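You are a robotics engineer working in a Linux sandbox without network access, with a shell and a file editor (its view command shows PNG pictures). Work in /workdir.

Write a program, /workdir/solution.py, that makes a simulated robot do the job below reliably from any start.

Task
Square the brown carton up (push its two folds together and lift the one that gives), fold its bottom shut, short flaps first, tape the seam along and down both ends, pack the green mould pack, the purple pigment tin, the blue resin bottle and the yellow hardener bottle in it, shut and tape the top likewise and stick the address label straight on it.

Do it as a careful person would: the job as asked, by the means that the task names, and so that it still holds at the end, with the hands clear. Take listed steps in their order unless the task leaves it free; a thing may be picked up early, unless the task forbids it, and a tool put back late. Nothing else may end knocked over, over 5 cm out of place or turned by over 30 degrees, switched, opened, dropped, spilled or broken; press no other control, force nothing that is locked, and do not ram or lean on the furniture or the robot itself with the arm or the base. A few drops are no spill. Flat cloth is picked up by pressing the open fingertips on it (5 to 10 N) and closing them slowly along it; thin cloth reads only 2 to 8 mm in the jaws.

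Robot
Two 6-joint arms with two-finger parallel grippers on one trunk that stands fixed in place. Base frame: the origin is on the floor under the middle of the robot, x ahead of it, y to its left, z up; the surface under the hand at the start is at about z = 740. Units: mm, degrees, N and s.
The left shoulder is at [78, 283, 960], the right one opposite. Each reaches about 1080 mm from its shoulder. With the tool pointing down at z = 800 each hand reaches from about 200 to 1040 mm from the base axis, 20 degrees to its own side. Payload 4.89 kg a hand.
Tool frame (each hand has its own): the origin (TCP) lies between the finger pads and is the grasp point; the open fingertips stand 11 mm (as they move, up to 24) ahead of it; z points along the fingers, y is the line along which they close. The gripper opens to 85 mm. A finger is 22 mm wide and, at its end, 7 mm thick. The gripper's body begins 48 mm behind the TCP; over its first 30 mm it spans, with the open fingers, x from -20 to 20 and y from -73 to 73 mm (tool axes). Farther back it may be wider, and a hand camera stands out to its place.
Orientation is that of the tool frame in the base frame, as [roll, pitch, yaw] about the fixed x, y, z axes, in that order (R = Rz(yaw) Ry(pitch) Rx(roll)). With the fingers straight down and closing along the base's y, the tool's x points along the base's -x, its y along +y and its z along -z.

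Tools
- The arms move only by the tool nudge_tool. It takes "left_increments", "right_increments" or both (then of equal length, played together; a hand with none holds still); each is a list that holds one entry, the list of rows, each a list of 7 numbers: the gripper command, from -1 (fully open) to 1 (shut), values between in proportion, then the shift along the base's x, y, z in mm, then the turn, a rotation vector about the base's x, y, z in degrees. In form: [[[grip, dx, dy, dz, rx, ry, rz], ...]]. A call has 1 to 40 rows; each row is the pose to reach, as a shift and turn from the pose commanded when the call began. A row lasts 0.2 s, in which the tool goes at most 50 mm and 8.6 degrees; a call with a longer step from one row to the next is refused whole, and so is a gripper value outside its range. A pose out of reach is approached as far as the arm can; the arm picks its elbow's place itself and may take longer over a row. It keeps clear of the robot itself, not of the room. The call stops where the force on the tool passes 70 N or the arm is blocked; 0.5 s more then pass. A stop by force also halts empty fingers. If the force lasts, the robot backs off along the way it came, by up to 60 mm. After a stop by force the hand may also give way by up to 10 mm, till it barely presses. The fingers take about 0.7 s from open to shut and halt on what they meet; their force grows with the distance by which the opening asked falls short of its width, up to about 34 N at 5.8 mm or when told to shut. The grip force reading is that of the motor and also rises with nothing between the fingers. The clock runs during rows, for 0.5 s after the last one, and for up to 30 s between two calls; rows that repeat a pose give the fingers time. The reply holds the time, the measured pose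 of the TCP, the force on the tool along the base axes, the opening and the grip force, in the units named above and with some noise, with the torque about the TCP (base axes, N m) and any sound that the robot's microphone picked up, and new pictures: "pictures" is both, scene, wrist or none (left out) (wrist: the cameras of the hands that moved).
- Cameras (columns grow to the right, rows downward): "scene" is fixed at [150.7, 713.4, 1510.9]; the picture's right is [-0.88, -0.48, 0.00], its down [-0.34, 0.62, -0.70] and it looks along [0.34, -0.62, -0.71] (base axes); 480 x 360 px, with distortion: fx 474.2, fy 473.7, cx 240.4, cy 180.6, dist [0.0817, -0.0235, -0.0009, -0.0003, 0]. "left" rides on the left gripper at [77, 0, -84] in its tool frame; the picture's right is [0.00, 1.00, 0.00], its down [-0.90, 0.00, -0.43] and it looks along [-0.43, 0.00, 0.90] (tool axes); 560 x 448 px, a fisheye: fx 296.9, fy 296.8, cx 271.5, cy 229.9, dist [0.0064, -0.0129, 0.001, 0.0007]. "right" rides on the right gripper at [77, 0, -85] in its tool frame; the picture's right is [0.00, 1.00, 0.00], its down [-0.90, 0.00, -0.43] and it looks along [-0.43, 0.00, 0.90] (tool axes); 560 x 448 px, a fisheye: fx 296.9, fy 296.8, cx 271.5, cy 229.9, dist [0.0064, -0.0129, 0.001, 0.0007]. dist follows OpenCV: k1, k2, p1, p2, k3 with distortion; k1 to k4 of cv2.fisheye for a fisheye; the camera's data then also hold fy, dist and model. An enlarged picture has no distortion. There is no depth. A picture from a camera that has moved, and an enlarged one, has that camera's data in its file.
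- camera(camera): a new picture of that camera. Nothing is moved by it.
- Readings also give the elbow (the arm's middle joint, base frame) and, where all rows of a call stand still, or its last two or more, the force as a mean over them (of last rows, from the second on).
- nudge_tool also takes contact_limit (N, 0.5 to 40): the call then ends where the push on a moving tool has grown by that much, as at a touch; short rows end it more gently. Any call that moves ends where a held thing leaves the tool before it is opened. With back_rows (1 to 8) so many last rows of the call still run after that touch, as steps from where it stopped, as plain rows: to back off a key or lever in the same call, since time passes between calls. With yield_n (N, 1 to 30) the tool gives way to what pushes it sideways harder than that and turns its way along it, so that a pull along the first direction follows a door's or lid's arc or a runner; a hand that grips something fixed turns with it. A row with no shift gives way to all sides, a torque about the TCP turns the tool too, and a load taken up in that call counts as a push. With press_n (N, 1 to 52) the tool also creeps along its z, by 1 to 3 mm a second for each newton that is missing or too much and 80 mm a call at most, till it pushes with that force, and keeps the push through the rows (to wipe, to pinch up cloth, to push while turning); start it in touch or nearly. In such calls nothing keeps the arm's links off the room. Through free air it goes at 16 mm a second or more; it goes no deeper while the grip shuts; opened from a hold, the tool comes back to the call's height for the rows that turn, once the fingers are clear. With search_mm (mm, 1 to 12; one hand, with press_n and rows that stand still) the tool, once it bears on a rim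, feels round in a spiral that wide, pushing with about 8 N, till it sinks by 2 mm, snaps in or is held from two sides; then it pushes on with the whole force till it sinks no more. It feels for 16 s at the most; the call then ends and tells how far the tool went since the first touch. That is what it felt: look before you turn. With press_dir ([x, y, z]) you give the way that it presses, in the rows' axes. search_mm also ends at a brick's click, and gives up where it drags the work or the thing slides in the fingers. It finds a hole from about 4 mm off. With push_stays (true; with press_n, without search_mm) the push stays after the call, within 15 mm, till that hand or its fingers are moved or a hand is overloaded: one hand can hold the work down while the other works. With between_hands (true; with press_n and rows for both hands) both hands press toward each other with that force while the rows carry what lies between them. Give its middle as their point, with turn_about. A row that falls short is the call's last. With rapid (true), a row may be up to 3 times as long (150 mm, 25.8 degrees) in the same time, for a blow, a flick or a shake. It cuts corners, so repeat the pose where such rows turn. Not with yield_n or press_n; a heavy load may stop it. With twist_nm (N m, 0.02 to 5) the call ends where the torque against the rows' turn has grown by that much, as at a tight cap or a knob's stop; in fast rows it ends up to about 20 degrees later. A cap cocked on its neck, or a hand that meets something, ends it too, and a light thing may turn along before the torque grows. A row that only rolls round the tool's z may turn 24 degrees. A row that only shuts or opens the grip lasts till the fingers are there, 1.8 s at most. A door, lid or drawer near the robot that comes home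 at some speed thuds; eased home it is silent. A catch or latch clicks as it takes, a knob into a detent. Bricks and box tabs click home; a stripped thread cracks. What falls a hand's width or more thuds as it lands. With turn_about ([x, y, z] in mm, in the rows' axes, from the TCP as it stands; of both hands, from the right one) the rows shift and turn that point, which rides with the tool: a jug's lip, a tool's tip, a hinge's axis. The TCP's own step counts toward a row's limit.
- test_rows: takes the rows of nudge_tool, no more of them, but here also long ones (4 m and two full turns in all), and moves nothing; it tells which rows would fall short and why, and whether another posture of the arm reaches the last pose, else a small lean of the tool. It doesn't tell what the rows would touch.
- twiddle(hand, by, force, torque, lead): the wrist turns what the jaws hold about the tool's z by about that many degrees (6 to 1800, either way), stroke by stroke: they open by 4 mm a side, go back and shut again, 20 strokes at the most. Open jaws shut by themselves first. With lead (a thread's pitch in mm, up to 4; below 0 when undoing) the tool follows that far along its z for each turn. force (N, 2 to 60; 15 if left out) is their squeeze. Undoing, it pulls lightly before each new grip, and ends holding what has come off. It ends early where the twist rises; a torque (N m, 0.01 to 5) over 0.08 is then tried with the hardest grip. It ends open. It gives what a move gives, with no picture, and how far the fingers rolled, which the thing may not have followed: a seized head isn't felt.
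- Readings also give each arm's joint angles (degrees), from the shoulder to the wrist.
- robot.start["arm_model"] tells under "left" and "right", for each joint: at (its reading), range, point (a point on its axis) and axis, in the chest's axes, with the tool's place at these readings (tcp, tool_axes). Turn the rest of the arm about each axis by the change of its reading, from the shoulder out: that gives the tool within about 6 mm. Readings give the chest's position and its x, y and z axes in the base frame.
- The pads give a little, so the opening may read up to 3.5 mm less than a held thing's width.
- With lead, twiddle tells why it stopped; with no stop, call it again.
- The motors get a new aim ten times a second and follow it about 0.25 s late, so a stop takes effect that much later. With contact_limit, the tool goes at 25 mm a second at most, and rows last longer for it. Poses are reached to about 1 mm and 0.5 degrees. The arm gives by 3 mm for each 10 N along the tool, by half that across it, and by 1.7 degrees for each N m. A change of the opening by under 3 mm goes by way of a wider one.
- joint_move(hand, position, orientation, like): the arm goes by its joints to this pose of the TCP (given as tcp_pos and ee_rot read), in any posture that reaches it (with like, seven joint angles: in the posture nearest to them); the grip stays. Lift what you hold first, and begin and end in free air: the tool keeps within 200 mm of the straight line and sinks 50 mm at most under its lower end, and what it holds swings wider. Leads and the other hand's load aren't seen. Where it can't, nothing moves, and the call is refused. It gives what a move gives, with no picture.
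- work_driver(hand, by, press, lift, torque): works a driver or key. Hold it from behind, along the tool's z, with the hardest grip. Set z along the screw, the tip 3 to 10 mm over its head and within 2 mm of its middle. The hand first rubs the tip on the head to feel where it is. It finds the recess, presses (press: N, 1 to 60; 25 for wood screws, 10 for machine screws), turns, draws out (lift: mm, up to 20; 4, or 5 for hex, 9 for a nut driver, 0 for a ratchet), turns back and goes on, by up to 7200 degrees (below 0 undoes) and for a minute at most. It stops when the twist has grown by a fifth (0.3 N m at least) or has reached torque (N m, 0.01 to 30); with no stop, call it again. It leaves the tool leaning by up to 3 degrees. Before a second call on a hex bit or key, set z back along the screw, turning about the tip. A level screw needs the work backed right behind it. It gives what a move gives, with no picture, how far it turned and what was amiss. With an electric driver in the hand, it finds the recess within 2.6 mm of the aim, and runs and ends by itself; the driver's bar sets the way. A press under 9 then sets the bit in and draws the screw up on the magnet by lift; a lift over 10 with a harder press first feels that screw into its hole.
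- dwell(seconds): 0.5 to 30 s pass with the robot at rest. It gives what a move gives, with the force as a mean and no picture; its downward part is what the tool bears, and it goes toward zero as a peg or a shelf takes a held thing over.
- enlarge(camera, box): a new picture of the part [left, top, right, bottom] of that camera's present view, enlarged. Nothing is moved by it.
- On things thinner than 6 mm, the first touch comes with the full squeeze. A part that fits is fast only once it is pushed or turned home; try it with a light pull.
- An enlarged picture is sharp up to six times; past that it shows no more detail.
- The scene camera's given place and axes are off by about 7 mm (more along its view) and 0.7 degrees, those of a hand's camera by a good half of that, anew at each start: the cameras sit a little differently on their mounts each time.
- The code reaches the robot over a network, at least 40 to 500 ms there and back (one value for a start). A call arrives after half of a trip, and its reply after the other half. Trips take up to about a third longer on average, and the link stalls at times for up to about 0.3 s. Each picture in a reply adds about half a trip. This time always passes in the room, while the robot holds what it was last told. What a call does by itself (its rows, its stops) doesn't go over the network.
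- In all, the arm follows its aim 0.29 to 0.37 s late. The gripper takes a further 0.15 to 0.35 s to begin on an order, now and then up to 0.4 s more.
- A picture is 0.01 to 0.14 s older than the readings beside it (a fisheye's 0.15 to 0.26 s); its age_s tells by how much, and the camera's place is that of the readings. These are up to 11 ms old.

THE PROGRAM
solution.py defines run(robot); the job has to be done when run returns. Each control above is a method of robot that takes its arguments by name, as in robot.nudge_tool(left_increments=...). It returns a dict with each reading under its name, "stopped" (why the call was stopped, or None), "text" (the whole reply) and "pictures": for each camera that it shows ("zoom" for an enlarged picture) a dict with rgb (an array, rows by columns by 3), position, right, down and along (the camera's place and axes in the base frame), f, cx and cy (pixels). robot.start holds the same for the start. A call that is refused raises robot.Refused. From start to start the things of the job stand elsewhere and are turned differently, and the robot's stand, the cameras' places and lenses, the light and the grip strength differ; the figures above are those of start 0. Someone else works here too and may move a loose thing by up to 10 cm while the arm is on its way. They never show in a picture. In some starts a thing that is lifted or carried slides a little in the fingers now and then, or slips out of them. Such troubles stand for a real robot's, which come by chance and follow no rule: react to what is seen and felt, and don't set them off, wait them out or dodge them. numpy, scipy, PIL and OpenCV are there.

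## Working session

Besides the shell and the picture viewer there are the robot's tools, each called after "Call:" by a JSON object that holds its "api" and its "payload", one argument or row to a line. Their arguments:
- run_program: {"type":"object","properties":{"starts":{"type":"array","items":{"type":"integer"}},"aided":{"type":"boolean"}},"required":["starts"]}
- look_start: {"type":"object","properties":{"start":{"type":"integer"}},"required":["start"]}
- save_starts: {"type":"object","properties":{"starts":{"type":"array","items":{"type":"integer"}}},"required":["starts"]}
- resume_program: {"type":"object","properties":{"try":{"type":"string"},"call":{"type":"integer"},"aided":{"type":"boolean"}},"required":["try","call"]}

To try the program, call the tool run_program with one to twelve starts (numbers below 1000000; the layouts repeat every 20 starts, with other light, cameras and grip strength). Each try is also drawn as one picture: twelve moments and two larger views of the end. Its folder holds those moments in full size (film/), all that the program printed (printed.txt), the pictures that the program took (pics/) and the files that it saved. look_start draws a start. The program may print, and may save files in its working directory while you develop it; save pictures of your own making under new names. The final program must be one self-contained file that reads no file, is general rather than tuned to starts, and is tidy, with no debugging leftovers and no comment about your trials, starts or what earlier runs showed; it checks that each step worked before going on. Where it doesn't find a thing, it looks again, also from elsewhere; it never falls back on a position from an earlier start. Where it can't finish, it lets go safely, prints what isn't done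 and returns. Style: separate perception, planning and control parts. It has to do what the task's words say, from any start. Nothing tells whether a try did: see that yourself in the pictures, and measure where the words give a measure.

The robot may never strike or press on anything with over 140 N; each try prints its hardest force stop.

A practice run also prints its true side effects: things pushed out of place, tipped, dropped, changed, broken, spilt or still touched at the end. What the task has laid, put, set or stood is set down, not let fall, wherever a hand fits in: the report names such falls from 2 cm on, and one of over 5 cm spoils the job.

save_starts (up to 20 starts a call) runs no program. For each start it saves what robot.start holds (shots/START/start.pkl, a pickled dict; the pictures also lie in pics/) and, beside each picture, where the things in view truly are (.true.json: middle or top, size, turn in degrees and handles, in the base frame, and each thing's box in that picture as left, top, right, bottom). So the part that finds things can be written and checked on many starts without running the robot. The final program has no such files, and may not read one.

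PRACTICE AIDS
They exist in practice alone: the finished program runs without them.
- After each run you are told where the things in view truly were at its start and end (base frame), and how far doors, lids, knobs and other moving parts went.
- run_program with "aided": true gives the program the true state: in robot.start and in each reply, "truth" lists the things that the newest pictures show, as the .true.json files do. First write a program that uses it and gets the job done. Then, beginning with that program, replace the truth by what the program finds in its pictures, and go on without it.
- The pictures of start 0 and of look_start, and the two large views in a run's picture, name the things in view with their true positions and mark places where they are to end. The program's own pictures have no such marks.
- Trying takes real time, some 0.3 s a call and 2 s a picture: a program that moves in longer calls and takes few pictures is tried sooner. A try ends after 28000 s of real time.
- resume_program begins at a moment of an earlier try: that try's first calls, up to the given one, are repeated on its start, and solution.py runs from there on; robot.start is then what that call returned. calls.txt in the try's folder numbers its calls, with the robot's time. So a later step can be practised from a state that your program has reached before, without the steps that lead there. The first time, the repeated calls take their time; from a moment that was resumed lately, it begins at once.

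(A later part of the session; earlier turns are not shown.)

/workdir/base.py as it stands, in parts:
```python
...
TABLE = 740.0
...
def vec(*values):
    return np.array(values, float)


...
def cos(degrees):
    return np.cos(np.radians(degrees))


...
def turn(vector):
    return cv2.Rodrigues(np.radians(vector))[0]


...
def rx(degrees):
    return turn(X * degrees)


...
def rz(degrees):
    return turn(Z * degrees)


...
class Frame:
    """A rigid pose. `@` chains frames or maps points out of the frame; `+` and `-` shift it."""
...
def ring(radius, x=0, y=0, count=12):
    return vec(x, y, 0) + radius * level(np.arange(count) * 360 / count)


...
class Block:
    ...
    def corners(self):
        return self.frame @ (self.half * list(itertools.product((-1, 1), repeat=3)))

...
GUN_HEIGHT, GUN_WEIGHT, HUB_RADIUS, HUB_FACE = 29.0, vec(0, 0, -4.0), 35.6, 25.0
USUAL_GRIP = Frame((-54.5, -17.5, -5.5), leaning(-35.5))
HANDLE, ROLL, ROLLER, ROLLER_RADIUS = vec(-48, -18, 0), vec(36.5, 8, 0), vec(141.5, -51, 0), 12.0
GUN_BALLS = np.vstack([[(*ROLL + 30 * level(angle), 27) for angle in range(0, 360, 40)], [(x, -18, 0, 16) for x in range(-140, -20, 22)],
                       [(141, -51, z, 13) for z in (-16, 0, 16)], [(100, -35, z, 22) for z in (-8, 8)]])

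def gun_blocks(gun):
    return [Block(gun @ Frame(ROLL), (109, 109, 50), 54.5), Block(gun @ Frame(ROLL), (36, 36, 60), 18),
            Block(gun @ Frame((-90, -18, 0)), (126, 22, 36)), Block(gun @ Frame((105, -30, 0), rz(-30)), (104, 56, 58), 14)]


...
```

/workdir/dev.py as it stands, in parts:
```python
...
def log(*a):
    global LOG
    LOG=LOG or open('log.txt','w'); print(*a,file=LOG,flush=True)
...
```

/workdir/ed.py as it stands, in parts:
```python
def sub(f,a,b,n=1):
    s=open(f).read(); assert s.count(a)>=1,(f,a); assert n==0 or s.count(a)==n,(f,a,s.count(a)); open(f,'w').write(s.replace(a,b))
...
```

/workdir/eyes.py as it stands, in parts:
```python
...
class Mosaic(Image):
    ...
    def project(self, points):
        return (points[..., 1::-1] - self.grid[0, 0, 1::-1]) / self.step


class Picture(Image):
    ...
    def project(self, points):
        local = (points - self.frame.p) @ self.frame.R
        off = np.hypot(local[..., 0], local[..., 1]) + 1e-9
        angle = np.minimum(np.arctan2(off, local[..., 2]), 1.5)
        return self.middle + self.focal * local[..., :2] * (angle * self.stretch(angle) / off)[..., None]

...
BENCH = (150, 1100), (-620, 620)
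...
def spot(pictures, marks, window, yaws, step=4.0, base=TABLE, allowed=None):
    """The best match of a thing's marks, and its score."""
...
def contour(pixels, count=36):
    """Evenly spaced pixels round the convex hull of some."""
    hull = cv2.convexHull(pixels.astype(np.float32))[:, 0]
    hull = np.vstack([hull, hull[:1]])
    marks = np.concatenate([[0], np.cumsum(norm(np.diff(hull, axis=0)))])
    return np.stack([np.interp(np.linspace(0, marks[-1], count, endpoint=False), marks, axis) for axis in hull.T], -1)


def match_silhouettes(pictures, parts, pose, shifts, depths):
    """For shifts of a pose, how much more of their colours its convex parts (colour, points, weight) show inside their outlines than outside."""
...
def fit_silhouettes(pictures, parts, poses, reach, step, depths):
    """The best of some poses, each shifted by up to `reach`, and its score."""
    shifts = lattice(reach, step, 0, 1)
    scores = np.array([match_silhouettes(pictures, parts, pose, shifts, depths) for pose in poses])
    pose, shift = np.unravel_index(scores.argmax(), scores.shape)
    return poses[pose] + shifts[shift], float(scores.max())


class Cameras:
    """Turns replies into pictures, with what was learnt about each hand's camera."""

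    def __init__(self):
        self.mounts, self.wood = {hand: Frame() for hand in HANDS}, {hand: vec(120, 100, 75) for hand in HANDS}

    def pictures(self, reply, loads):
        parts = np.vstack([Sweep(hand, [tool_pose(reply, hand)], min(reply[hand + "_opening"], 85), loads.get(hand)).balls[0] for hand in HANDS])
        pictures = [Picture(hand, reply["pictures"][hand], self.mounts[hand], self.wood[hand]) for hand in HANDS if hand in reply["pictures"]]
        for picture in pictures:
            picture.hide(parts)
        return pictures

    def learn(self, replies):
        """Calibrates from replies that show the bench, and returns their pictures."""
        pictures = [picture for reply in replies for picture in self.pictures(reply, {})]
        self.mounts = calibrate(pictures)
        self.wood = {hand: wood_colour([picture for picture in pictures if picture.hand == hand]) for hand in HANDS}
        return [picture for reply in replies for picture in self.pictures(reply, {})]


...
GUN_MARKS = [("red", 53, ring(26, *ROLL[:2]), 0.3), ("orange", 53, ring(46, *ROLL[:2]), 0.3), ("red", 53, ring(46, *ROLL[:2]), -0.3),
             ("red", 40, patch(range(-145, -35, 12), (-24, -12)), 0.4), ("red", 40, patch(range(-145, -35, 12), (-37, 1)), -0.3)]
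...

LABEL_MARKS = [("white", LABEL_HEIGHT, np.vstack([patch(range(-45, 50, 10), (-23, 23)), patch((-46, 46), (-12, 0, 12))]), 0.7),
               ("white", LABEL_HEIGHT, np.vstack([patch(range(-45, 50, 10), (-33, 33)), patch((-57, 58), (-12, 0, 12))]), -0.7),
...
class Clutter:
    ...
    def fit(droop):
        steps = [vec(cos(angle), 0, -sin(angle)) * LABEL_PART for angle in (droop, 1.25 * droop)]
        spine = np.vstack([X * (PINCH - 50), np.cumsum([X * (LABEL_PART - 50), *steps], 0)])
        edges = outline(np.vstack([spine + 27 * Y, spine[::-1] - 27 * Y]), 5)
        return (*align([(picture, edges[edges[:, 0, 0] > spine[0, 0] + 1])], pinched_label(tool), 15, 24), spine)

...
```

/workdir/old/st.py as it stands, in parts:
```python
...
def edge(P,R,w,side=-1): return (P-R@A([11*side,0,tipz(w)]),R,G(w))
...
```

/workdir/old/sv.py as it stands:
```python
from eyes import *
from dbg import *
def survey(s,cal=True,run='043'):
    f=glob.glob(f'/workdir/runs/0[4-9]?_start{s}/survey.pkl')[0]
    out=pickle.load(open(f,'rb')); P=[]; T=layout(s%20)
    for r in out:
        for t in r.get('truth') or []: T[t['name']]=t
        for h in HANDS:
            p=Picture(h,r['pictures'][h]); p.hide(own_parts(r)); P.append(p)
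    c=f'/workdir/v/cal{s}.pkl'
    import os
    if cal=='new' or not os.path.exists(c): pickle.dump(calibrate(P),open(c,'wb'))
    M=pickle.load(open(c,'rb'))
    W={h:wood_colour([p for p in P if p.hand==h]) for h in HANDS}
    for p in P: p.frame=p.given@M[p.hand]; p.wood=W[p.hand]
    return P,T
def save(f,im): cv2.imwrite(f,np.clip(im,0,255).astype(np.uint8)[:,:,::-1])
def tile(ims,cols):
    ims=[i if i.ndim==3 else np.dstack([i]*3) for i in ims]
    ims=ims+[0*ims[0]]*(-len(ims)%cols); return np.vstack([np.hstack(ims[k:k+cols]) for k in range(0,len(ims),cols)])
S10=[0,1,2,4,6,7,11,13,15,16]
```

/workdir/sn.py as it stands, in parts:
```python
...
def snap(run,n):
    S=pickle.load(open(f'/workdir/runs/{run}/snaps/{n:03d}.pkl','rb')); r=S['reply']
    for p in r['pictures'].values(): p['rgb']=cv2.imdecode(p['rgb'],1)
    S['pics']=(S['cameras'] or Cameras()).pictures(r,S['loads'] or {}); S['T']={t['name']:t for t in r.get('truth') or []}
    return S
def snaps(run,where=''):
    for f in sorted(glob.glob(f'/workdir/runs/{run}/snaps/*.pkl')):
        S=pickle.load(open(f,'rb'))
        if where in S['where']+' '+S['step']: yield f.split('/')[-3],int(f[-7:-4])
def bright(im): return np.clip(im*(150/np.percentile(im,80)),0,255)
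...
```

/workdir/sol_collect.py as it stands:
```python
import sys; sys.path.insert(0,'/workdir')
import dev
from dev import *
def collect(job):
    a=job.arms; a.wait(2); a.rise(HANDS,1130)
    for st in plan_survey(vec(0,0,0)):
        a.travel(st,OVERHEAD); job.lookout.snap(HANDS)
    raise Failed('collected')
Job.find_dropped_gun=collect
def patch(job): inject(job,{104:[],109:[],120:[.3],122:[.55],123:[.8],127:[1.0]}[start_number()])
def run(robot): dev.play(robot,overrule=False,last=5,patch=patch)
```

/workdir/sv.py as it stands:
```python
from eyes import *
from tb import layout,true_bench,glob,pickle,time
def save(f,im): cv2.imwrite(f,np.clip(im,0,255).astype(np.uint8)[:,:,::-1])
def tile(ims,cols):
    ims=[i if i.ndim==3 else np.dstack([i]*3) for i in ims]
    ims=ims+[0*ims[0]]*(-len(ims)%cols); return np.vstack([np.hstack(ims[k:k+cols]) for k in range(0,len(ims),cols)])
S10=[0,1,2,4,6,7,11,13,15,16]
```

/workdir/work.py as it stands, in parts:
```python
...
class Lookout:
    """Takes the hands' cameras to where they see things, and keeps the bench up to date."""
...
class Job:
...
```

Call:
{"api": "run_program", "payload": {
  "starts": [104,109,120,122,123,127],
  "aided": true
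}}

```text
start 104: the program ran to its end; ended at 461 s after 176 calls; force stops 0; side effects: none; picture: runs/059_start104/film.png
truly, at the start (base frame, mm): green mould pack middle [390.0, -250.0, 761.0], turned -125.0 degrees; brown carton inside top [398.0, 32.0, 808.0], turned -106.0 degrees; purple pigment tin middle [282.0, -272.0, 756.0], turned 17.0 degrees; blue resin bottle middle [349.0, -330.0, 780.0], turned 19.0 degrees; yellow hardener bottle middle [552.0, -232.0, 775.0], turned -113.0 degrees; address label middle [615.0, -259.0, 815.0], turned -101.0 degrees; carton leaflet middle [726.0, 38.0, 873.0], turned -93.0 degrees; upper cottage storey middle [435.0, -358.0, 767.0], turned -110.0 degrees; red cottage roof middle [532.0, -388.0, 771.0], turned -90.0 degrees; brown carton left top flap middle [526.0, 28.0, 748.0], turned to 0.0 degrees (shut 90.0, open 0.0); brown carton front top flap middle [522.0, -2.0, 742.0], turned to 0.0 degrees (shut 90.0, open 0.0); brown carton left wall middle [449.0, 49.0, 748.0], turned to 2.0 degrees (shut 90.0, open 0.0); lower cottage storey middle [357.0, -403.0, 763.0], turned -75.0 degrees; label feeder middle [694.0, -274.0, 808.0], turned -101.0 degrees; red tape gun middle [445.0, 231.0, 769.0], turned -4.0 degrees; brown carton left bottom flap middle [372.0, 71.0, 748.0], turned to 0.0 degrees (shut 90.0, open 0.0)
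truly, at the end (base frame, mm): brown carton middle [488.0, 105.0, 856.0], turned -178.0 degrees; green mould pack middle [490.0, -289.0, 761.0], turned -124.0 degrees; brown carton inside top [490.0, 38.0, 901.0], turned -178.0 degrees; purple pigment tin middle [282.0, -272.0, 756.0], turned 17.0 degrees; blue resin bottle middle [349.0, -330.0, 780.0], turned 19.0 degrees; yellow hardener bottle middle [571.0, -172.0, 775.0], turned 157.0 degrees; address label middle [615.0, -259.0, 815.0], turned -101.0 degrees; brown carton front bottom flap middle [489.0, 72.0, 907.0], turned to 90.5 degrees (shut 90.0, open 0.0); brown carton back bottom flap middle [485.0, 4.0, 907.0], turned to 90.4 degrees (shut 90.0, open 0.0); brown carton right bottom flap middle [423.0, 34.0, 902.0], turned to 91.6 degrees (shut 90.0, open 0.0); brown carton left bottom flap middle [551.0, 42.0, 900.0], turned to 95.2 degrees (shut 90.0, open 0.0); brown carton back wall middle [486.0, -29.0, 856.0], turned to 93.0 degrees (shut 90.0, open 0.0); brown carton right wall middle [390.0, 35.0, 856.0], turned to 87.0 degrees (shut 90.0, open 0.0); brown carton left wall middle [584.0, 41.0, 856.0], turned to 87.0 degrees (shut 90.0, open 0.0); brown carton front top flap middle [488.0, 104.0, 773.0], turned to 0.8 degrees (shut 90.0, open 0.0); carton leaflet middle [726.0, 38.0, 873.0], turned -93.0 degrees
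truly, parts that move: brown carton left top flap turns from 90 (shut) to 0 (open) degrees: 0 at the start, 0 to 0 on the way, -0 at the end; brown carton front top flap turns from 90 (shut) to 0 (open) degrees: 0 at the start, -0.2 to 0.8 on the way, 0.8 at the end; brown carton left wall turns from 90 (shut) to 0 (open) degrees: 2 at the start, 2 to 134.8 on the way, 87 at the end; brown carton left bottom flap turns from 90 (shut) to 0 (open) degrees: 0 at the start, 0 to 157.7 on the way, 95.2 at the end; brown carton back top flap turns from 90 (shut) to 0 (open) degrees: 0 at the start, -0.1 to 0.3 on the way, 0.2 at the end; brown carton right top flap turns from 90 (shut) to 0 (open) degrees: -0 at the start, -0 to -0 on the way, -0 at the end; brown carton right wall turns from 90 (shut) to 0 (open) degrees: 2 at the start, 2 to 89.7 on the way, 87 at the end; brown carton back wall turns from 90 (shut) to 0 (open) degrees: 178 at the start, 45.2 to 178 on the way, 93 at the end
ALL DONE
clock 458.0 calls 174

start 109: the program ran to its end; ended at 393 s after 153 calls; force stops 0; side effects: none; picture: runs/059_start109/film.png
truly, at the start (base frame, mm): brown carton middle [401.0, 133.0, 742.0], turned -125.0 degrees; green mould pack middle [342.0, -155.0, 761.0], turned 23.0 degrees; brown carton inside top [364.0, 159.0, 808.0], turned -125.0 degrees; purple pigment tin middle [227.0, -192.0, 756.0], turned -87.0 degrees; blue resin bottle middle [565.0, 61.0, 780.0], turned 60.0 degrees; yellow hardener bottle middle [471.0, -91.0, 775.0], turned -114.0 degrees; address label middle [561.0, -178.0, 815.0], turned -77.0 degrees; carton leaflet middle [744.0, 185.0, 873.0], turned -81.0 degrees; label feeder middle [639.0, -160.0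, 808.0], turned -77.0 degrees; upper cottage storey middle [435.0, -258.0, 767.0], turned -110.0 degrees; red cottage roof middle [532.0, -288.0, 771.0], turned -90.0 degrees; red tape gun middle [411.0, 333.0, 769.0], turned 0.0 degrees; lower cottage storey middle [357.0, -303.0, 763.0], turned -75.0 degrees; brown carton left top flap middle [483.0, 112.0, 748.0], turned to 0.0 degrees (shut 90.0, open 0.0); brown carton left wall middle [418.0, 158.0, 748.0], turned to 2.0 degrees (shut 90.0, open 0.0); brown carton front top flap middle [470.0, 86.0, 742.0], turned to 0.0 degrees (shut 90.0, open 0.0)
truly, at the end (base frame, mm): brown carton middle [487.0, 146.0, 856.0], turned -178.0 degrees; green mould pack middle [342.0, -155.0, 761.0], turned 23.0 degrees; brown carton inside top [490.0, 79.0, 901.0], turned -178.0 degrees; purple pigment tin middle [227.0, -192.0, 756.0], turned -87.0 degrees; blue resin bottle middle [265.0, 223.0, 780.0], turned 60.0 degrees; yellow hardener bottle middle [471.0, -91.0, 775.0], turned -114.0 degrees; address label middle [561.0, -178.0, 815.0], turned -77.0 degrees; brown carton back bottom flap middle [484.0, 45.0, 907.0], turned to 90.4 degrees (shut 90.0, open 0.0); brown carton front bottom flap middle [489.0, 113.0, 907.0], turned to 90.5 degrees (shut 90.0, open 0.0); brown carton right bottom flap middle [423.0, 75.0, 903.0], turned to 90.9 degrees (shut 90.0, open 0.0); brown carton left bottom flap middle [550.0, 83.0, 900.0], turned to 96.3 degrees (shut 90.0, open 0.0); brown carton back wall middle [486.0, 12.0, 856.0], turned to 93.0 degrees (shut 90.0, open 0.0); brown carton right wall middle [390.0, 75.0, 856.0], turned to 87.0 degrees (shut 90.0, open 0.0); brown carton left wall middle [583.0, 82.0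, 856.0], turned to 87.0 degrees (shut 90.0, open 0.0); carton leaflet middle [744.0, 185.0, 873.0], turned -81.0 degrees; brown carton back top flap middle [486.0, 12.0, 773.0], turned to 0.6 degrees (shut 90.0, open 0.0)
truly, parts that move: brown carton left top flap turns from 90 (shut) to 0 (open) degrees: 0 at the start, 0 to 0 on the way, -0 at the end; brown carton left wall turns from 90 (shut) to 0 (open) degrees: 2 at the start, 2 to 134.7 on the way, 87 at the end; brown carton front top flap turns from 90 (shut) to 0 (open) degrees: 0 at the start, -0.2 to 1.1 on the way, 0.8 at the end; door lever turns from 0 (shut) to 40 (open) degrees: -0 at the start, -0 to -0 on the way, -0 at the end; brown carton back top flap turns from 90 (shut) to 0 (open) degrees: 0 at the start, 0 to 1 on the way, 0.6 at the end; brown carton left bottom flap turns from 90 (shut) to 0 (open) degrees: 0 at the start, 0 to 159.7 on the way, 96.3 at the end; brown carton front bottom flap turns from 90 (shut) to 0 (open) degrees: 0 at the start, -3 to 90.5 on the way, 90.5 at the end; light switch rocker turns from -7 (shut) to 7 (open) degrees: 7 at the start, 7 to 7 on the way, 7 at the end
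ALL DONE
clock 390.2 calls 151

start 120: the program ran to its end; ended at 391 s after 156 calls; force stops 0; side effects: none; picture: runs/059_start120/film.png
truly, at the start (base frame, mm): brown carton middle [426.0, 125.0, 742.0], turned -96.0 degrees; green mould pack middle [290.0, -169.0, 761.0], turned -87.0 degrees; brown carton inside top [381.0, 129.0, 808.0], turned -96.0 degrees; purple pigment tin middle [265.0, -101.0, 756.0], turned 173.0 degrees; blue resin bottle middle [419.0, -162.0, 780.0], turned -58.0 degrees; yellow hardener bottle middle [590.0, -5.0, 775.0], turned -137.0 degrees; address label middle [568.0, -120.0, 815.0], turned -90.0 degrees; carton leaflet middle [737.0, 196.0, 873.0], turned -88.0 degrees; label feeder middle [648.0, -119.0, 808.0], turned -90.0 degrees; red tape gun middle [464.0, 329.0, 769.0], turned -2.0 degrees; red cottage roof middle [532.0, -288.0, 771.0], turned -90.0 degrees; brown carton left top flap middle [508.0, 147.0, 748.0], turned to 0.0 degrees (shut 90.0, open 0.0); upper cottage storey middle [435.0, -258.0, 767.0], turned -110.0 degrees; brown carton front top flap middle [509.0, 117.0, 742.0], turned to 0.0 degrees (shut 90.0, open 0.0); brown carton left wall middle [429.0, 155.0, 748.0], turned to 2.0 degrees (shut 90.0, open 0.0); brown carton back top flap middle [497.0, -12.0, 750.0], turned to 0.0 degrees (shut 90.0, open 0.0)
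truly, at the end (base frame, mm): brown carton middle [405.0, 132.0, 856.0], turned -178.0 degrees; green mould pack middle [290.0, -169.0, 761.0], turned -87.0 degrees; brown carton inside top [407.0, 65.0, 901.0], turned -178.0 degrees; purple pigment tin middle [523.0, -179.0, 756.0], turned 173.0 degrees; blue resin bottle middle [619.0, -222.0, 780.0], turned -148.0 degrees; yellow hardener bottle middle [368.0, -206.0, 775.0], turned -137.0 degrees; address label middle [568.0, -120.0, 815.0], turned -90.0 degrees; brown carton front bottom flap middle [406.0, 106.0, 928.0], turned to 51.0 degrees (shut 90.0, open 0.0); brown carton left bottom flap middle [470.0, 67.0, 898.0], turned to 99.7 degrees (shut 90.0, open 0.0); brown carton left wall middle [502.0, 67.0, 856.0], turned to 88.8 degrees (shut 90.0, open 0.0); red tape gun middle [392.0, 326.0, 769.0], turned -33.0 degrees; red cottage roof middle [532.0, -288.0, 771.0], turned -90.0 degrees; upper cottage storey middle [435.0, -258.0, 767.0], turned -110.0 degrees; brown carton back bottom flap middle [406.0, 22.0, 930.0], turned to 46.2 degrees (shut 90.0, open 0.0); brown carton right bottom flap middle [342.0, 62.0, 905.0], turned to 87.1 degrees (shut 90.0, open 0.0); carton leaflet middle [737.0, 196.0, 873.0], turned -88.0 degrees
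truly, parts that move: brown carton left top flap turns from 90 (shut) to 0 (open) degrees: 0 at the start, 0 to 0 on the way, -0 at the end; brown carton front top flap turns from 90 (shut) to 0 (open) degrees: 0 at the start, 0 to 1.5 on the way, 1.5 at the end; brown carton left wall turns from 90 (shut) to 0 (open) degrees: 2 at the start, 2 to 134.8 on the way, 88.8 at the end; brown carton back top flap turns from 90 (shut) to 0 (open) degrees: 0 at the start, 0 to 0.9 on the way, 0.5 at the end; brown carton left bottom flap turns from 90 (shut) to 0 (open) degrees: 0 at the start, 0 to 166.1 on the way, 99.7 at the end; brown carton front bottom flap turns from 90 (shut) to 0 (open) degrees: 0 at the start, -1.1 to 87.3 on the way, 51 at the end; light switch rocker turns from -7 (shut) to 7 (open) degrees: 7 at the start, 7 to 7 on the way, 7 at the end; brown carton back wall turns from 90 (shut) to 0 (open) degrees: 178 at the start, 45.2 to 178 on the way, 91.2 at the end
FAILED tape its bottom Failed('collected')
clock 388.5 calls 154

start 122: the program ran to its end; ended at 341 s after 135 calls; force stops 0; side effects: none; picture: runs/059_start122/film.png
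truly, at the start (base frame, mm): green mould pack middle [449.0, -122.0, 761.0], turned 175.0 degrees; brown carton inside top [527.0, 113.0, 808.0], turned -175.0 degrees; purple pigment tin middle [349.0, -123.0, 756.0], turned -8.0 degrees; blue resin bottle middle [663.0, -154.0, 780.0], turned 180.0 degrees; yellow hardener bottle middle [655.0, 114.0, 775.0], turned 112.0 degrees; address label middle [687.0, -88.0, 815.0], turned -90.0 degrees; red tape gun middle [541.0, 375.0, 769.0], turned 0.0 degrees; upper cottage storey middle [535.0, -208.0, 767.0], turned -110.0 degrees; lower cottage storey middle [457.0, -253.0, 763.0], turned -75.0 degrees; red cottage roof middle [632.0, -238.0, 771.0], turned -90.0 degrees; brown carton left bottom flap middle [555.0, 151.0, 748.0], turned to 0.0 degrees (shut 90.0, open 0.0); red turret top middle [382.0, -193.0, 754.0], turned -90.0 degrees; brown carton front bottom flap middle [524.0, 152.0, 742.0], turned to 0.0 degrees (shut 90.0, open 0.0); carton leaflet middle [886.0, 207.0, 873.0], turned -90.0 degrees; battery tea light middle [372.0, -273.0, 757.0], turned -90.0 degrees; brown carton left top flap middle [567.0, -9.0, 748.0], turned to 0.0 degrees (shut 90.0, open 0.0)
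truly, at the end (base frame, mm): brown carton middle [464.0, 123.0, 856.0], turned -180.0 degrees; green mould pack middle [729.0, 38.0, 761.0], turned 175.0 degrees; brown carton inside top [464.0, 57.0, 901.0], turned -180.0 degrees; purple pigment tin middle [349.0, -123.0, 756.0], turned -8.0 degrees; blue resin bottle middle [663.0, -154.0, 780.0], turned 180.0 degrees; yellow hardener bottle middle [678.0, 248.0, 755.0], turned -34.0 degrees; address label middle [687.0, -88.0, 815.0], turned -90.0 degrees; brown carton front bottom flap middle [464.0, 98.0, 929.0], turned to 49.4 degrees (shut 90.0, open 0.0); brown carton left bottom flap middle [525.0, 58.0, 900.0], turned to 96.2 degrees (shut 90.0, open 0.0); brown carton right bottom flap middle [397.0, 55.0, 903.0], turned to 90.8 degrees (shut 90.0, open 0.0); lower cottage storey middle [457.0, -253.0, 763.0], turned -75.0 degrees; brown carton back bottom flap middle [458.0, 15.0, 928.0], turned to 50.4 degrees (shut 90.0, open 0.0); red tape gun middle [631.0, 372.0, 767.0], turned -54.0 degrees; upper cottage storey middle [535.0, -208.0, 767.0], turned -110.0 degrees; brown carton left wall middle [558.0, 57.0, 856.0], turned to 87.0 degrees (shut 90.0, open 0.0); fir tree middle [377.0, -356.0, 773.0], turned -90.0 degrees
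truly, parts that move: brown carton left bottom flap turns from 90 (shut) to 0 (open) degrees: 0 at the start, 0 to 159.2 on the way, 96.2 at the end; brown carton front bottom flap turns from 90 (shut) to 0 (open) degrees: 0 at the start, -0.9 to 84.8 on the way, 49.4 at the end; brown carton left top flap turns from 90 (shut) to 0 (open) degrees: 0 at the start, 0 to 0 on the way, -0 at the end; brown carton front top flap turns from 90 (shut) to 0 (open) degrees: 0 at the start, 0 to 1.1 on the way, 1.1 at the end; brown carton back bottom flap turns from 90 (shut) to 0 (open) degrees: 0 at the start, 0 to 86.5 on the way, 50.4 at the end; light switch rocker turns from -7 (shut) to 7 (open) degrees: 7 at the start, 7 to 7 on the way, 7 at the end; brown carton left wall turns from 90 (shut) to 0 (open) degrees: 2 at the start, 2 to 134.6 on the way, 87 at the end; brown carton back top flap turns from 90 (shut) to 0 (open) degrees: 0 at the start, 0 to 2.8 on the way, 1.9 at the end
FAILED tape its bottom Failed('collected')
clock 339.0 calls 133

start 123: the program ran to its end; ended at 279 s after 106 calls; force stops 0; side effects: none; picture: runs/059_start123/film.png
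truly, at the start (base frame, mm): brown carton middle [484.0, 70.0, 742.0], turned -93.0 degrees; green mould pack middle [357.0, -225.0, 761.0], turned -91.0 degrees; brown carton inside top [440.0, 72.0, 808.0], turned -93.0 degrees; purple pigment tin middle [335.0, -40.0, 756.0], turned 156.0 degrees; blue resin bottle middle [656.0, -37.0, 780.0], turned -128.0 degrees; yellow hardener bottle middle [556.0, -219.0, 775.0], turned -7.0 degrees; address label middle [655.0, -194.0, 815.0], turned -86.0 degrees; upper cottage storey middle [535.0, -308.0, 767.0], turned -110.0 degrees; brown carton left top flap middle [566.0, 96.0, 748.0], turned to 0.0 degrees (shut 90.0, open 0.0); brown carton left wall middle [486.0, 100.0, 748.0], turned to 2.0 degrees (shut 90.0, open 0.0); lower cottage storey middle [457.0, -353.0, 763.0], turned -75.0 degrees; red tape gun middle [503.0, 263.0, 769.0], turned 3.0 degrees; brown carton front top flap middle [568.0, 65.0, 742.0], turned to 0.0 degrees (shut 90.0, open 0.0); red turret top middle [382.0, -293.0, 754.0], turned -90.0 degrees; red cottage roof middle [632.0, -338.0, 771.0], turned -90.0 degrees; brown carton right wall middle [475.0, -90.0, 744.0], turned to 2.0 degrees (shut 90.0, open 0.0)
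truly, at the end (base frame, mm): brown carton middle [489.0, 74.0, 856.0], turned 179.0 degrees; green mould pack middle [357.0, -225.0, 761.0], turned -91.0 degrees; brown carton inside top [488.0, 8.0, 901.0], turned 179.0 degrees; purple pigment tin middle [335.0, -40.0, 756.0], turned 156.0 degrees; blue resin bottle middle [744.0, -100.0, 759.0], turned -1.0 degrees; yellow hardener bottle middle [556.0, -219.0, 775.0], turned -7.0 degrees; address label middle [655.0, -194.0, 815.0], turned -86.0 degrees; brown carton front bottom flap middle [489.0, 49.0, 928.0], turned to 50.0 degrees (shut 90.0, open 0.0); brown carton back bottom flap middle [481.0, -34.0, 929.0], turned to 48.4 degrees (shut 90.0, open 0.0); upper cottage storey middle [535.0, -308.0, 767.0], turned -110.0 degrees; lower cottage storey middle [457.0, -353.0, 763.0], turned -75.0 degrees; brown carton back wall middle [480.0, -59.0, 856.0], turned to 93.0 degrees (shut 90.0, open 0.0); red cottage roof middle [632.0, -338.0, 771.0], turned -90.0 degrees; brown carton left bottom flap middle [549.0, 8.0, 899.0], turned to 97.6 degrees (shut 90.0, open 0.0); red turret top middle [382.0, -293.0, 754.0], turned -90.0 degrees; brown carton right bottom flap middle [421.0, 7.0, 904.0], turned to 89.4 degrees (shut 90.0, open 0.0)
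truly, parts that move: brown carton left top flap turns from 90 (shut) to 0 (open) degrees: 0 at the start, 0 to 0 on the way, -0 at the end; brown carton left wall turns from 90 (shut) to 0 (open) degrees: 2 at the start, 2 to 134.9 on the way, 87 at the end; brown carton front top flap turns from 90 (shut) to 0 (open) degrees: 0 at the start, -0.6 to 0.2 on the way, -0.1 at the end; brown carton right wall turns from 90 (shut) to 0 (open) degrees: 2 at the start, 2 to 89.6 on the way, 87 at the end; brown carton left bottom flap turns from 90 (shut) to 0 (open) degrees: 0 at the start, 0 to 161.9 on the way, 97.6 at the end; brown carton right bottom flap turns from 90 (shut) to 0 (open) degrees: -0 at the start, -0 to 148.2 on the way, 89.4 at the end; brown carton front bottom flap turns from 90 (shut) to 0 (open) degrees: 0 at the start, -2.4 to 85.8 on the way, 50 at the end; brown carton back top flap turns from 90 (shut) to 0 (open) degrees: 0 at the start, -0.1 to 0.3 on the way, 0.3 at the end
FAILED tape its bottom Failed('collected')
clock 276.7 calls 104

start 127: the program ran to its end; ended at 294 s after 110 calls; force stops 0; side effects: none; picture: runs/059_start127/film.png
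truly, at the start (base frame, mm): brown carton middle [353.0, 7.0, 742.0], turned -76.0 degrees; green mould pack middle [411.0, -269.0, 761.0], turned -83.0 degrees; brown carton inside top [310.0, -4.0, 808.0], turned -76.0 degrees; purple pigment tin middle [237.0, -143.0, 756.0], turned 139.0 degrees; blue resin bottle middle [655.0, -331.0, 780.0], turned -73.0 degrees; yellow hardener bottle middle [512.0, -246.0, 775.0], turned 64.0 degrees; address label middle [614.0, -210.0, 815.0], turned -102.0 degrees; carton leaflet middle [727.0, 94.0, 873.0], turned -96.0 degrees; light switch rocker middle [886.0, 50.0, 1193.0], turned to 7.0 degrees (shut -7.0, open 7.0); brown carton front top flap middle [434.0, 28.0, 742.0], turned to 0.0 degrees (shut 90.0, open 0.0); brown carton left top flap middle [423.0, 56.0, 748.0], turned to 0.0 degrees (shut 90.0, open 0.0); brown carton back top flap middle [466.0, -98.0, 750.0], turned to 0.0 degrees (shut 90.0, open 0.0); garden leaflet middle [726.0, -588.0, 873.0], turned -90.0 degrees; red cottage roof middle [532.0, -388.0, 771.0], turned -90.0 degrees; brown carton right top flap middle [470.0, -128.0, 744.0], turned to -0.0 degrees (shut 90.0, open 0.0); label feeder middle [692.0, -226.0, 808.0], turned -102.0 degrees
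truly, at the end (base frame, mm): brown carton middle [352.0, 96.0, 856.0], turned -174.0 degrees; green mould pack middle [570.0, -289.0, 761.0], turned -83.0 degrees; brown carton inside top [359.0, 29.0, 901.0], turned -174.0 degrees; purple pigment tin middle [237.0, -143.0, 756.0], turned 139.0 degrees; blue resin bottle middle [655.0, -331.0, 780.0], turned -73.0 degrees; yellow hardener bottle middle [512.0, -246.0, 775.0], turned 64.0 degrees; address label middle [614.0, -210.0, 815.0], turned -102.0 degrees; brown carton front bottom flap middle [355.0, 71.0, 929.0], turned to 47.7 degrees (shut 90.0, open 0.0); upper cottage storey middle [435.0, -358.0, 767.0], turned -110.0 degrees; red cottage roof middle [532.0, -388.0, 771.0], turned -90.0 degrees; brown carton left bottom flap middle [420.0, 37.0, 898.0], turned to 99.2 degrees (shut 90.0, open 0.0); label feeder middle [692.0, -226.0, 808.0], turned -102.0 degrees; brown carton left wall middle [452.0, 38.0, 856.0], turned to 87.1 degrees (shut 90.0, open 0.0); red tape gun middle [556.0, 171.0, 769.0], turned -104.0 degrees; brown carton back bottom flap middle [357.0, -13.0, 928.0], turned to 50.2 degrees (shut 90.0, open 0.0); lower cottage storey middle [357.0, -403.0, 763.0], turned -75.0 degrees
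truly, parts that move: light switch rocker turns from -7 (shut) to 7 (open) degrees: 7 at the start, 7 to 7 on the way, 7 at the end; brown carton front top flap turns from 90 (shut) to 0 (open) degrees: 0 at the start, -0.4 to 1 on the way, 1 at the end; brown carton left top flap turns from 90 (shut) to 0 (open) degrees: 0 at the start, 0 to 0.7 on the way, 0.7 at the end; brown carton back top flap turns from 90 (shut) to 0 (open) degrees: 0 at the start, 0 to 2.5 on the way, 1.3 at the end; brown carton right top flap turns from 90 (shut) to 0 (open) degrees: -0 at the start, -0 to -0 on the way, -0 at the end; brown carton right wall turns from 90 (shut) to 0 (open) degrees: 2 at the start, 2 to 89.4 on the way, 87.1 at the end; brown carton back wall turns from 90 (shut) to 0 (open) degrees: 178 at the start, 45.1 to 178 on the way, 92.9 at the end; brown carton right bottom flap turns from 90 (shut) to 0 (open) degrees: -0 at the start, -0 to 146.2 on the way, 88.5 at the end
FAILED tape its bottom Failed('collected')
clock 292.5 calls 108
```

```bash
cd /workdir && cp solution.py sol_collect.py && cp good_055.py solution.py; grep -h "find_grip" runs/059_start104/log.txt runs/059_start109/log.txt; cat > t3.py <<'E'
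from sn import *
ims=[]
for s in (120,122,123,127):
    run=f'059_start{s}'; L=open(f'runs/{run}/log.txt').read(); n0=int(re.findall(r'\n(\d+) t\d+ [^\n]*\n *INJ',L)[0])
    ns=[n for _,n in snaps(run) if n>n0][:6]; S=[snap(run,n) for n in ns]
    print(s,n0,ns,[x['T'].get('red tape gun') for x in S if x['T'].get('red tape gun')][0],re.findall(r'INJ.*',L), re.findall('===== 4.*',L))
    ims+=[cv2.resize(bright(S[k]['pics'][0].rgb),None,fx=.75,fy=.75) for k in (0,1,3)]
save('v/a.png',tile(ims,3))
E
python3 t3.py
```

```text
   find_grip [-54.6 -19.9  -5.5] -34.6
   find_grip [-56.8 -17.7   0.3] -40.5
   find_grip [-56.4 -18.    0. ] -40.7
   find_grip [-56.  -18.6  -1.8] -39.7
   find_grip [-53.4 -19.9  -5.1] -36.2
   find_grip [-53.9 -19.2  -1.2] -38.8
   find_grip [-53.7 -19.   -1.8] -39.0
   find_grip [-54.5 -18.8  -3.8] -38.0
120 140 [144, 146, 148, 150, 152, 154] {'name': 'red tape gun', 'centre': [392.0, 326.0, 769.0], 'size': [307.0, 125.0, 58.0], 'yaw': -33.0, 'tilt': 0, 'foot_top_z': [740.0, 798.0], 'handles': [[304.0, 361.0, 769.0]]} ['INJECTED DROP at 0.3 [447.5 239.4 970.6]', "INJECTED DROP at',part,s.aim['right'].p); raise Lost('injected')"] ['===== 4 tape its bottom after call 127']
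122 119 [123, 125, 127, 129, 131, 133] {'name': 'red tape gun', 'centre': [631.0, 372.0, 767.0], 'size': [307.0, 125.0, 58.0], 'yaw': -54.0, 'tilt': 175, 'foot_top_z': [724.0, 810.0], 'handles': [[589.0, 457.0, 759.0]]} ['INJECTED DROP at 0.55 [ 562.5  193.3 1032. ]', "INJECTED DROP at',part,s.aim['right'].p); raise Lost('injected')"] ['===== 4 tape its bottom after call 106']Traceback (most recent call last):
  File "/workdir/t3.py", line 6, in <module>
    print(s,n0,ns,[x['T'].get('red tape gun') for x in S if x['T'].get('red tape gun')][0],re.findall(r'INJ.*',L), re.findall('===== 4.*',L))
                  ~~~~~~~~~~~~~~~~~~~~~~~~~~~~~~~~~~~~~~~~~~~~~~~~~~~~~~~~~~~~~~~~~~~~~^^^
IndexError: list index out of range
```

View /workdir/v/a.png

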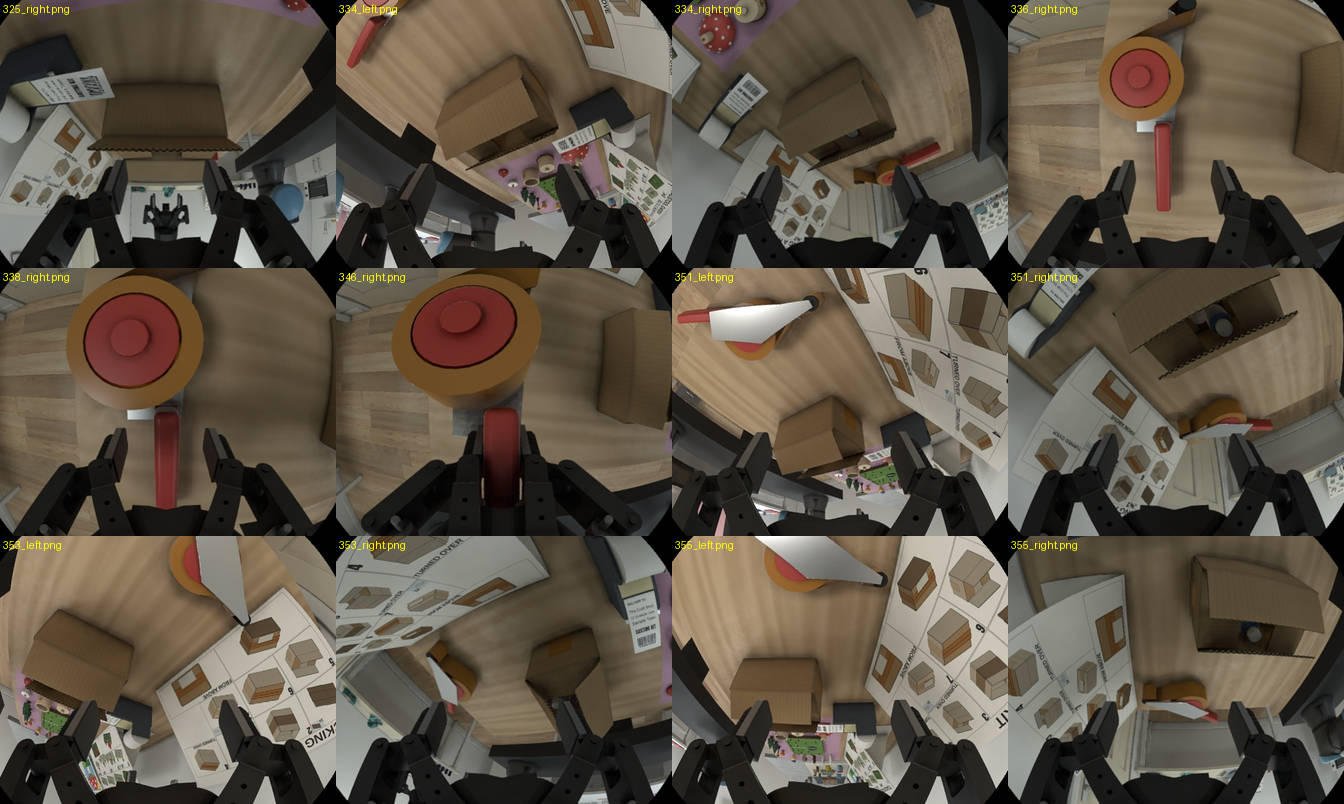

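```bash
cd /workdir && cat > t3.py <<'E'
from sn import *
ims=[]
for s in (120,122,123,127):
    run=f'059_start{s}'; L=open(f'runs/{run}/log.txt').read(); n0=int(re.findall(r'\n(\d+) t\d+ [^\n]*\n *INJ',L)[0])
    ns=[n for _,n in snaps(run) if n>n0][:6]; S=[snap(run,n) for n in ns]
    print(s,n0,ns,[x['T'].get('red tape gun') for x in S if x['T'].get('red tape gun')][:1],re.findall(r'INJ.*',L)[0], re.findall('===== 4.*',L))
    ims+=[cv2.resize(bright(S[k]['pics'][0].rgb),None,fx=.75,fy=.75) for k in (0,1,3)]
save('v/a.png',tile(ims,3))
E
python3 t3.py | tail -2
```

```text
123 90 [94, 96, 98, 100, 102, 104] [] INJECTED DROP at 0.8 [ 681.9   39.6 1240.1] ['===== 4 tape its bottom after call 77']
127 94 [98, 100, 102, 104, 106, 108] [{'name': 'red tape gun', 'centre': [556.0, 171.0, 769.0], 'size': [307.0, 125.0, 58.0], 'yaw': -104.0, 'tilt': 0, 'foot_top_z': [740.0, 798.0], 'handles': [[563.0, 265.0, 769.0]]}] INJECTED DROP at 1.0 [ 648.    30.5 1104.5] ['===== 4 tape its bottom after call 81']
```

View /workdir/v/a.png

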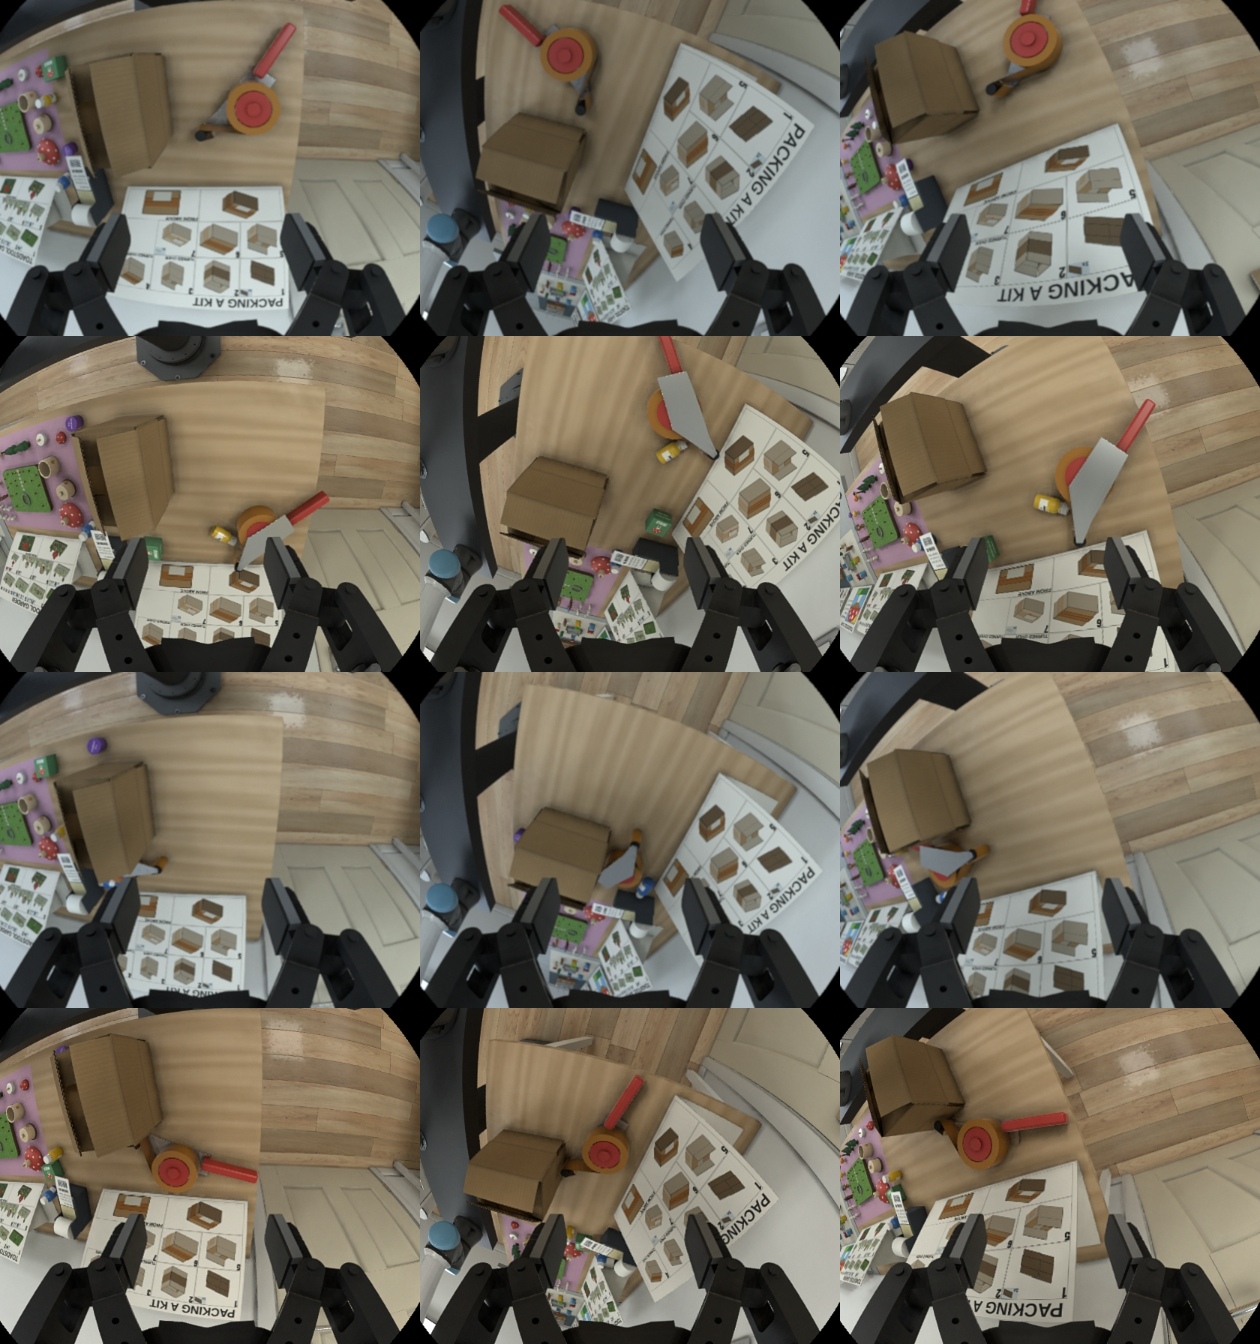

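```bash
cd /workdir
cat ed.py; mkdir -p bak055 && cp base.py eyes.py plan.py work.py bak055/ && cat > e1.py <<'E'
from ed import *
sub('base.py','''HANDLE, ROLL, ROLLER, ROLLER_RADIUS = vec(-48, -18, 0), vec(36.5, 8, 0), vec(141.5, -51, 0), 12.0
''','''HANDLE, HANDLE_END, ROLL, ROLLER, ROLLER_RADIUS = vec(-48, -18, 0), vec(-130, -18, 0), vec(36.5, 8, 0), vec(141.5, -51, 0), 12.0
''')
sub('base.py','''def gun_blocks(gun):''','''def lies_ready(gun):
    """Whether the gun lies flat on the table with its roll up."""
    return gun.R[2, 2] > cos(10) and gun.p[2] < TABLE + GUN_HEIGHT + 10


def gun_blocks(gun):''')
sub('eyes.py','''class Cameras:''','''def fit_freely(pictures, parts, pose):
    """A pose shifted and turned in all directions until its parts' outlines fit, and its score."""
    cube = vec(*itertools.product((0, -1, 1), repeat=3))
    for step, depths in ((8, (0.2, 0.5)), (4, (0.15, 0.4)), (2, (0.08, 0.25))):
        for _ in range(6):
            poses = [pose @ Frame(R=turn(step * axis)) for axis in (0 * X, X, -X, Y / 2, -Y / 2, Z / 2, -Z / 2)]
            scores = np.array([match_silhouettes(pictures, parts, option, step * cube, depths) for option in poses])
            turned, shifted = np.unravel_index(scores.argmax(), scores.shape)
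            pose = poses[turned] + step * cube[shifted]
            if not turned and not shifted:
                break
    return pose, float(scores.max())


class Cameras:''')
sub('eyes.py','''LABEL_MARKS = [''','''GUN_PARTS = [("red", gun_blocks(Frame())[2].corners(), 0.6), ("orange", np.vstack([ring(54.5, *ROLL[:2], 20) + z * Z for z in (-24, 24)]), 0.4)]
GUN_SEEN = 0.15  # the least score of the gun's outline


def refind_gun(pictures, gun):
    """A gun that rests about as it is known to, or None."""
    found, score = fit_silhouettes(pictures, GUN_PARTS, [Frame(gun.p, rz(yaw) @ gun.R) for yaw in range(-6, 7, 2)], 12, 2, (0.1, 0.3))
    return found if score > GUN_SEEN else None


def find_fallen_gun(pictures, window, floors):
    """A gun that lies either way up on or a little above one of some heights, or None."""
    fits = []
    for base, half in itertools.product(floors, (0, 180)):
        marks = [(colour, height, points @ rx(half), weight) for colour, height, points, weight in GUN_MARKS[3:]]
        marks.append(("orange", 45, ring(46, *ROLL[:2], 16)[:9] @ rx(half), 0.4))
        rough = spot(pictures, marks, window, np.arange(0, 360, 6), 5.0, base)[0]
        fits.append(fit_freely(pictures, GUN_PARTS, rough @ Frame(GUN_HEIGHT * Z, rx(half))))
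    gun, score = max(fits, key=lambda fit: fit[1])
    print([(f.p.round(), round(f.yaw), round(f.R[2,2],2), round(s,3)) for f,s in fits])
    return gun if score > GUN_SEEN else None


LABEL_MARKS = [''')
E
python3 e1.py && cat > t3.py <<'E'
from sn import *
import time
D={120:range(144,155,2),122:range(123,134,2),123:range(94,105,2),127:range(98,109,2)}
def load(s,run='059'):
    S=[snap(f'{run}_start{s}',n) for n in D[s]]; T={}
    for x in S: T.update(x['T'])
    return [p for x in S for p in x['pics']],T,S[0]['bench']
def draw(p,g):
    im=bright(p.rgb).astype(np.uint8).copy()
    for c,pts,w in GUN_PARTS+[(0,ring(12,*ROLLER[:2]),0)]: cv2.polylines(im,[contour(p.project(g@pts)).round().astype(np.int32)],True,(0,255,255),1)
    c=np.clip(p.project(g.p),110,(450,338)).astype(int); return cv2.resize(im[c[1]-110:c[1]+110,c[0]-110:c[0]+110],None,fx=1.4,fy=1.4)
if __name__=='__main__':
  ims=[]
  for s in D:
    pics,T,b=load(s); t=T.get('red tape gun'); t0=time.time()
    g=find_fallen_gun(pics,BENCH,[TABLE,905])
    print(s,'%.1fs'%(time.time()-t0),g and (g.p,g@(-94,-18,0),np.degrees(np.arccos(g.R[2,2]))),t and (t['centre'],t['handles'],t['tilt']))
    if g: ims+=[draw(pics[k],g) for k in (0,2,5,6)]
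  save('v/a.png',tile(ims,4))
E
OMP_NUM_THREADS=1 python3 t3.py
```

```text
def sub(f,a,b,n=1):
    s=open(f).read(); assert s.count(a)>=1,(f,a); assert n==0 or s.count(a)==n,(f,a,s.count(a)); open(f,'w').write(s.replace(a,b))
def between(f,a,b,new):
    s=open(f).read(); assert s.count(a)==1,(a,s.count(a)); i=s.index(a); j=s.index(b,i+1) if b else len(s); open(f,'w').write(s[:i]+new+s[j:])
[(array([393., 326., 777.]), -31, np.float64(0.99), 0.424), (array([393., 327., 771.]), -11, np.float64(-1.0), 0.306), (array([464., 342., 934.]), -38, np.float64(0.89), 0.068), (array([444., 344., 900.]), -28, np.float64(-0.97), 0.059)]
120 3.8s (array([393., 326., 777.]), array([303.04, 358.64, 778.36]), np.float64(6.338373355005617)) ([392.0, 326.0, 769.0], [[304.0, 361.0, 769.0]], 0)
[(array([683., 322., 751.]), 158, np.float64(0.82), 0.158), (array([631., 372., 763.]), -54, np.float64(-0.99), 0.416), (array([ 789., -665.,  954.]), 101, np.float64(1.0), 0.083), (array([ 811., -559.,  976.]), 98, np.float64(-0.93), 0.097)]
122 4.1s (array([631., 372., 763.]), array([591.13, 458.38, 752.55]), np.float64(171.9287855586283)) ([631.0, 372.0, 767.0], [[589.0, 457.0, 759.0]], 175)
[(array([657.,   7., 769.]), -104, np.float64(1.0), 0.118), (array([633., -58., 763.]), 61, np.float64(-0.98), 0.305), (array([ 658., -261.,  962.]), 69, np.float64(0.86), 0.054), (array([ 573., -218.,  954.]), 63, np.float64(-0.96), 0.031)]
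123 3.9s (array([633., -58., 763.]), array([ 572.56, -131.83,  755.45]), np.float64(169.59315057435185)) None
[(array([557., 168., 767.]), -104, np.float64(1.0), 0.588), (array([562., 167., 769.]), -86, np.float64(-1.0), 0.386), (array([512., 209., 960.]), 83, np.float64(1.0), 0.044), (array([530., 197., 904.]), -124, np.float64(-0.88), 0.065)]
127 3.6s (array([557., 168., 767.]), array([562.39, 263.35, 760.79]), np.float64(5.110403605148799)) ([556.0, 171.0, 769.0], [[563.0, 265.0, 769.0]], 0)
```

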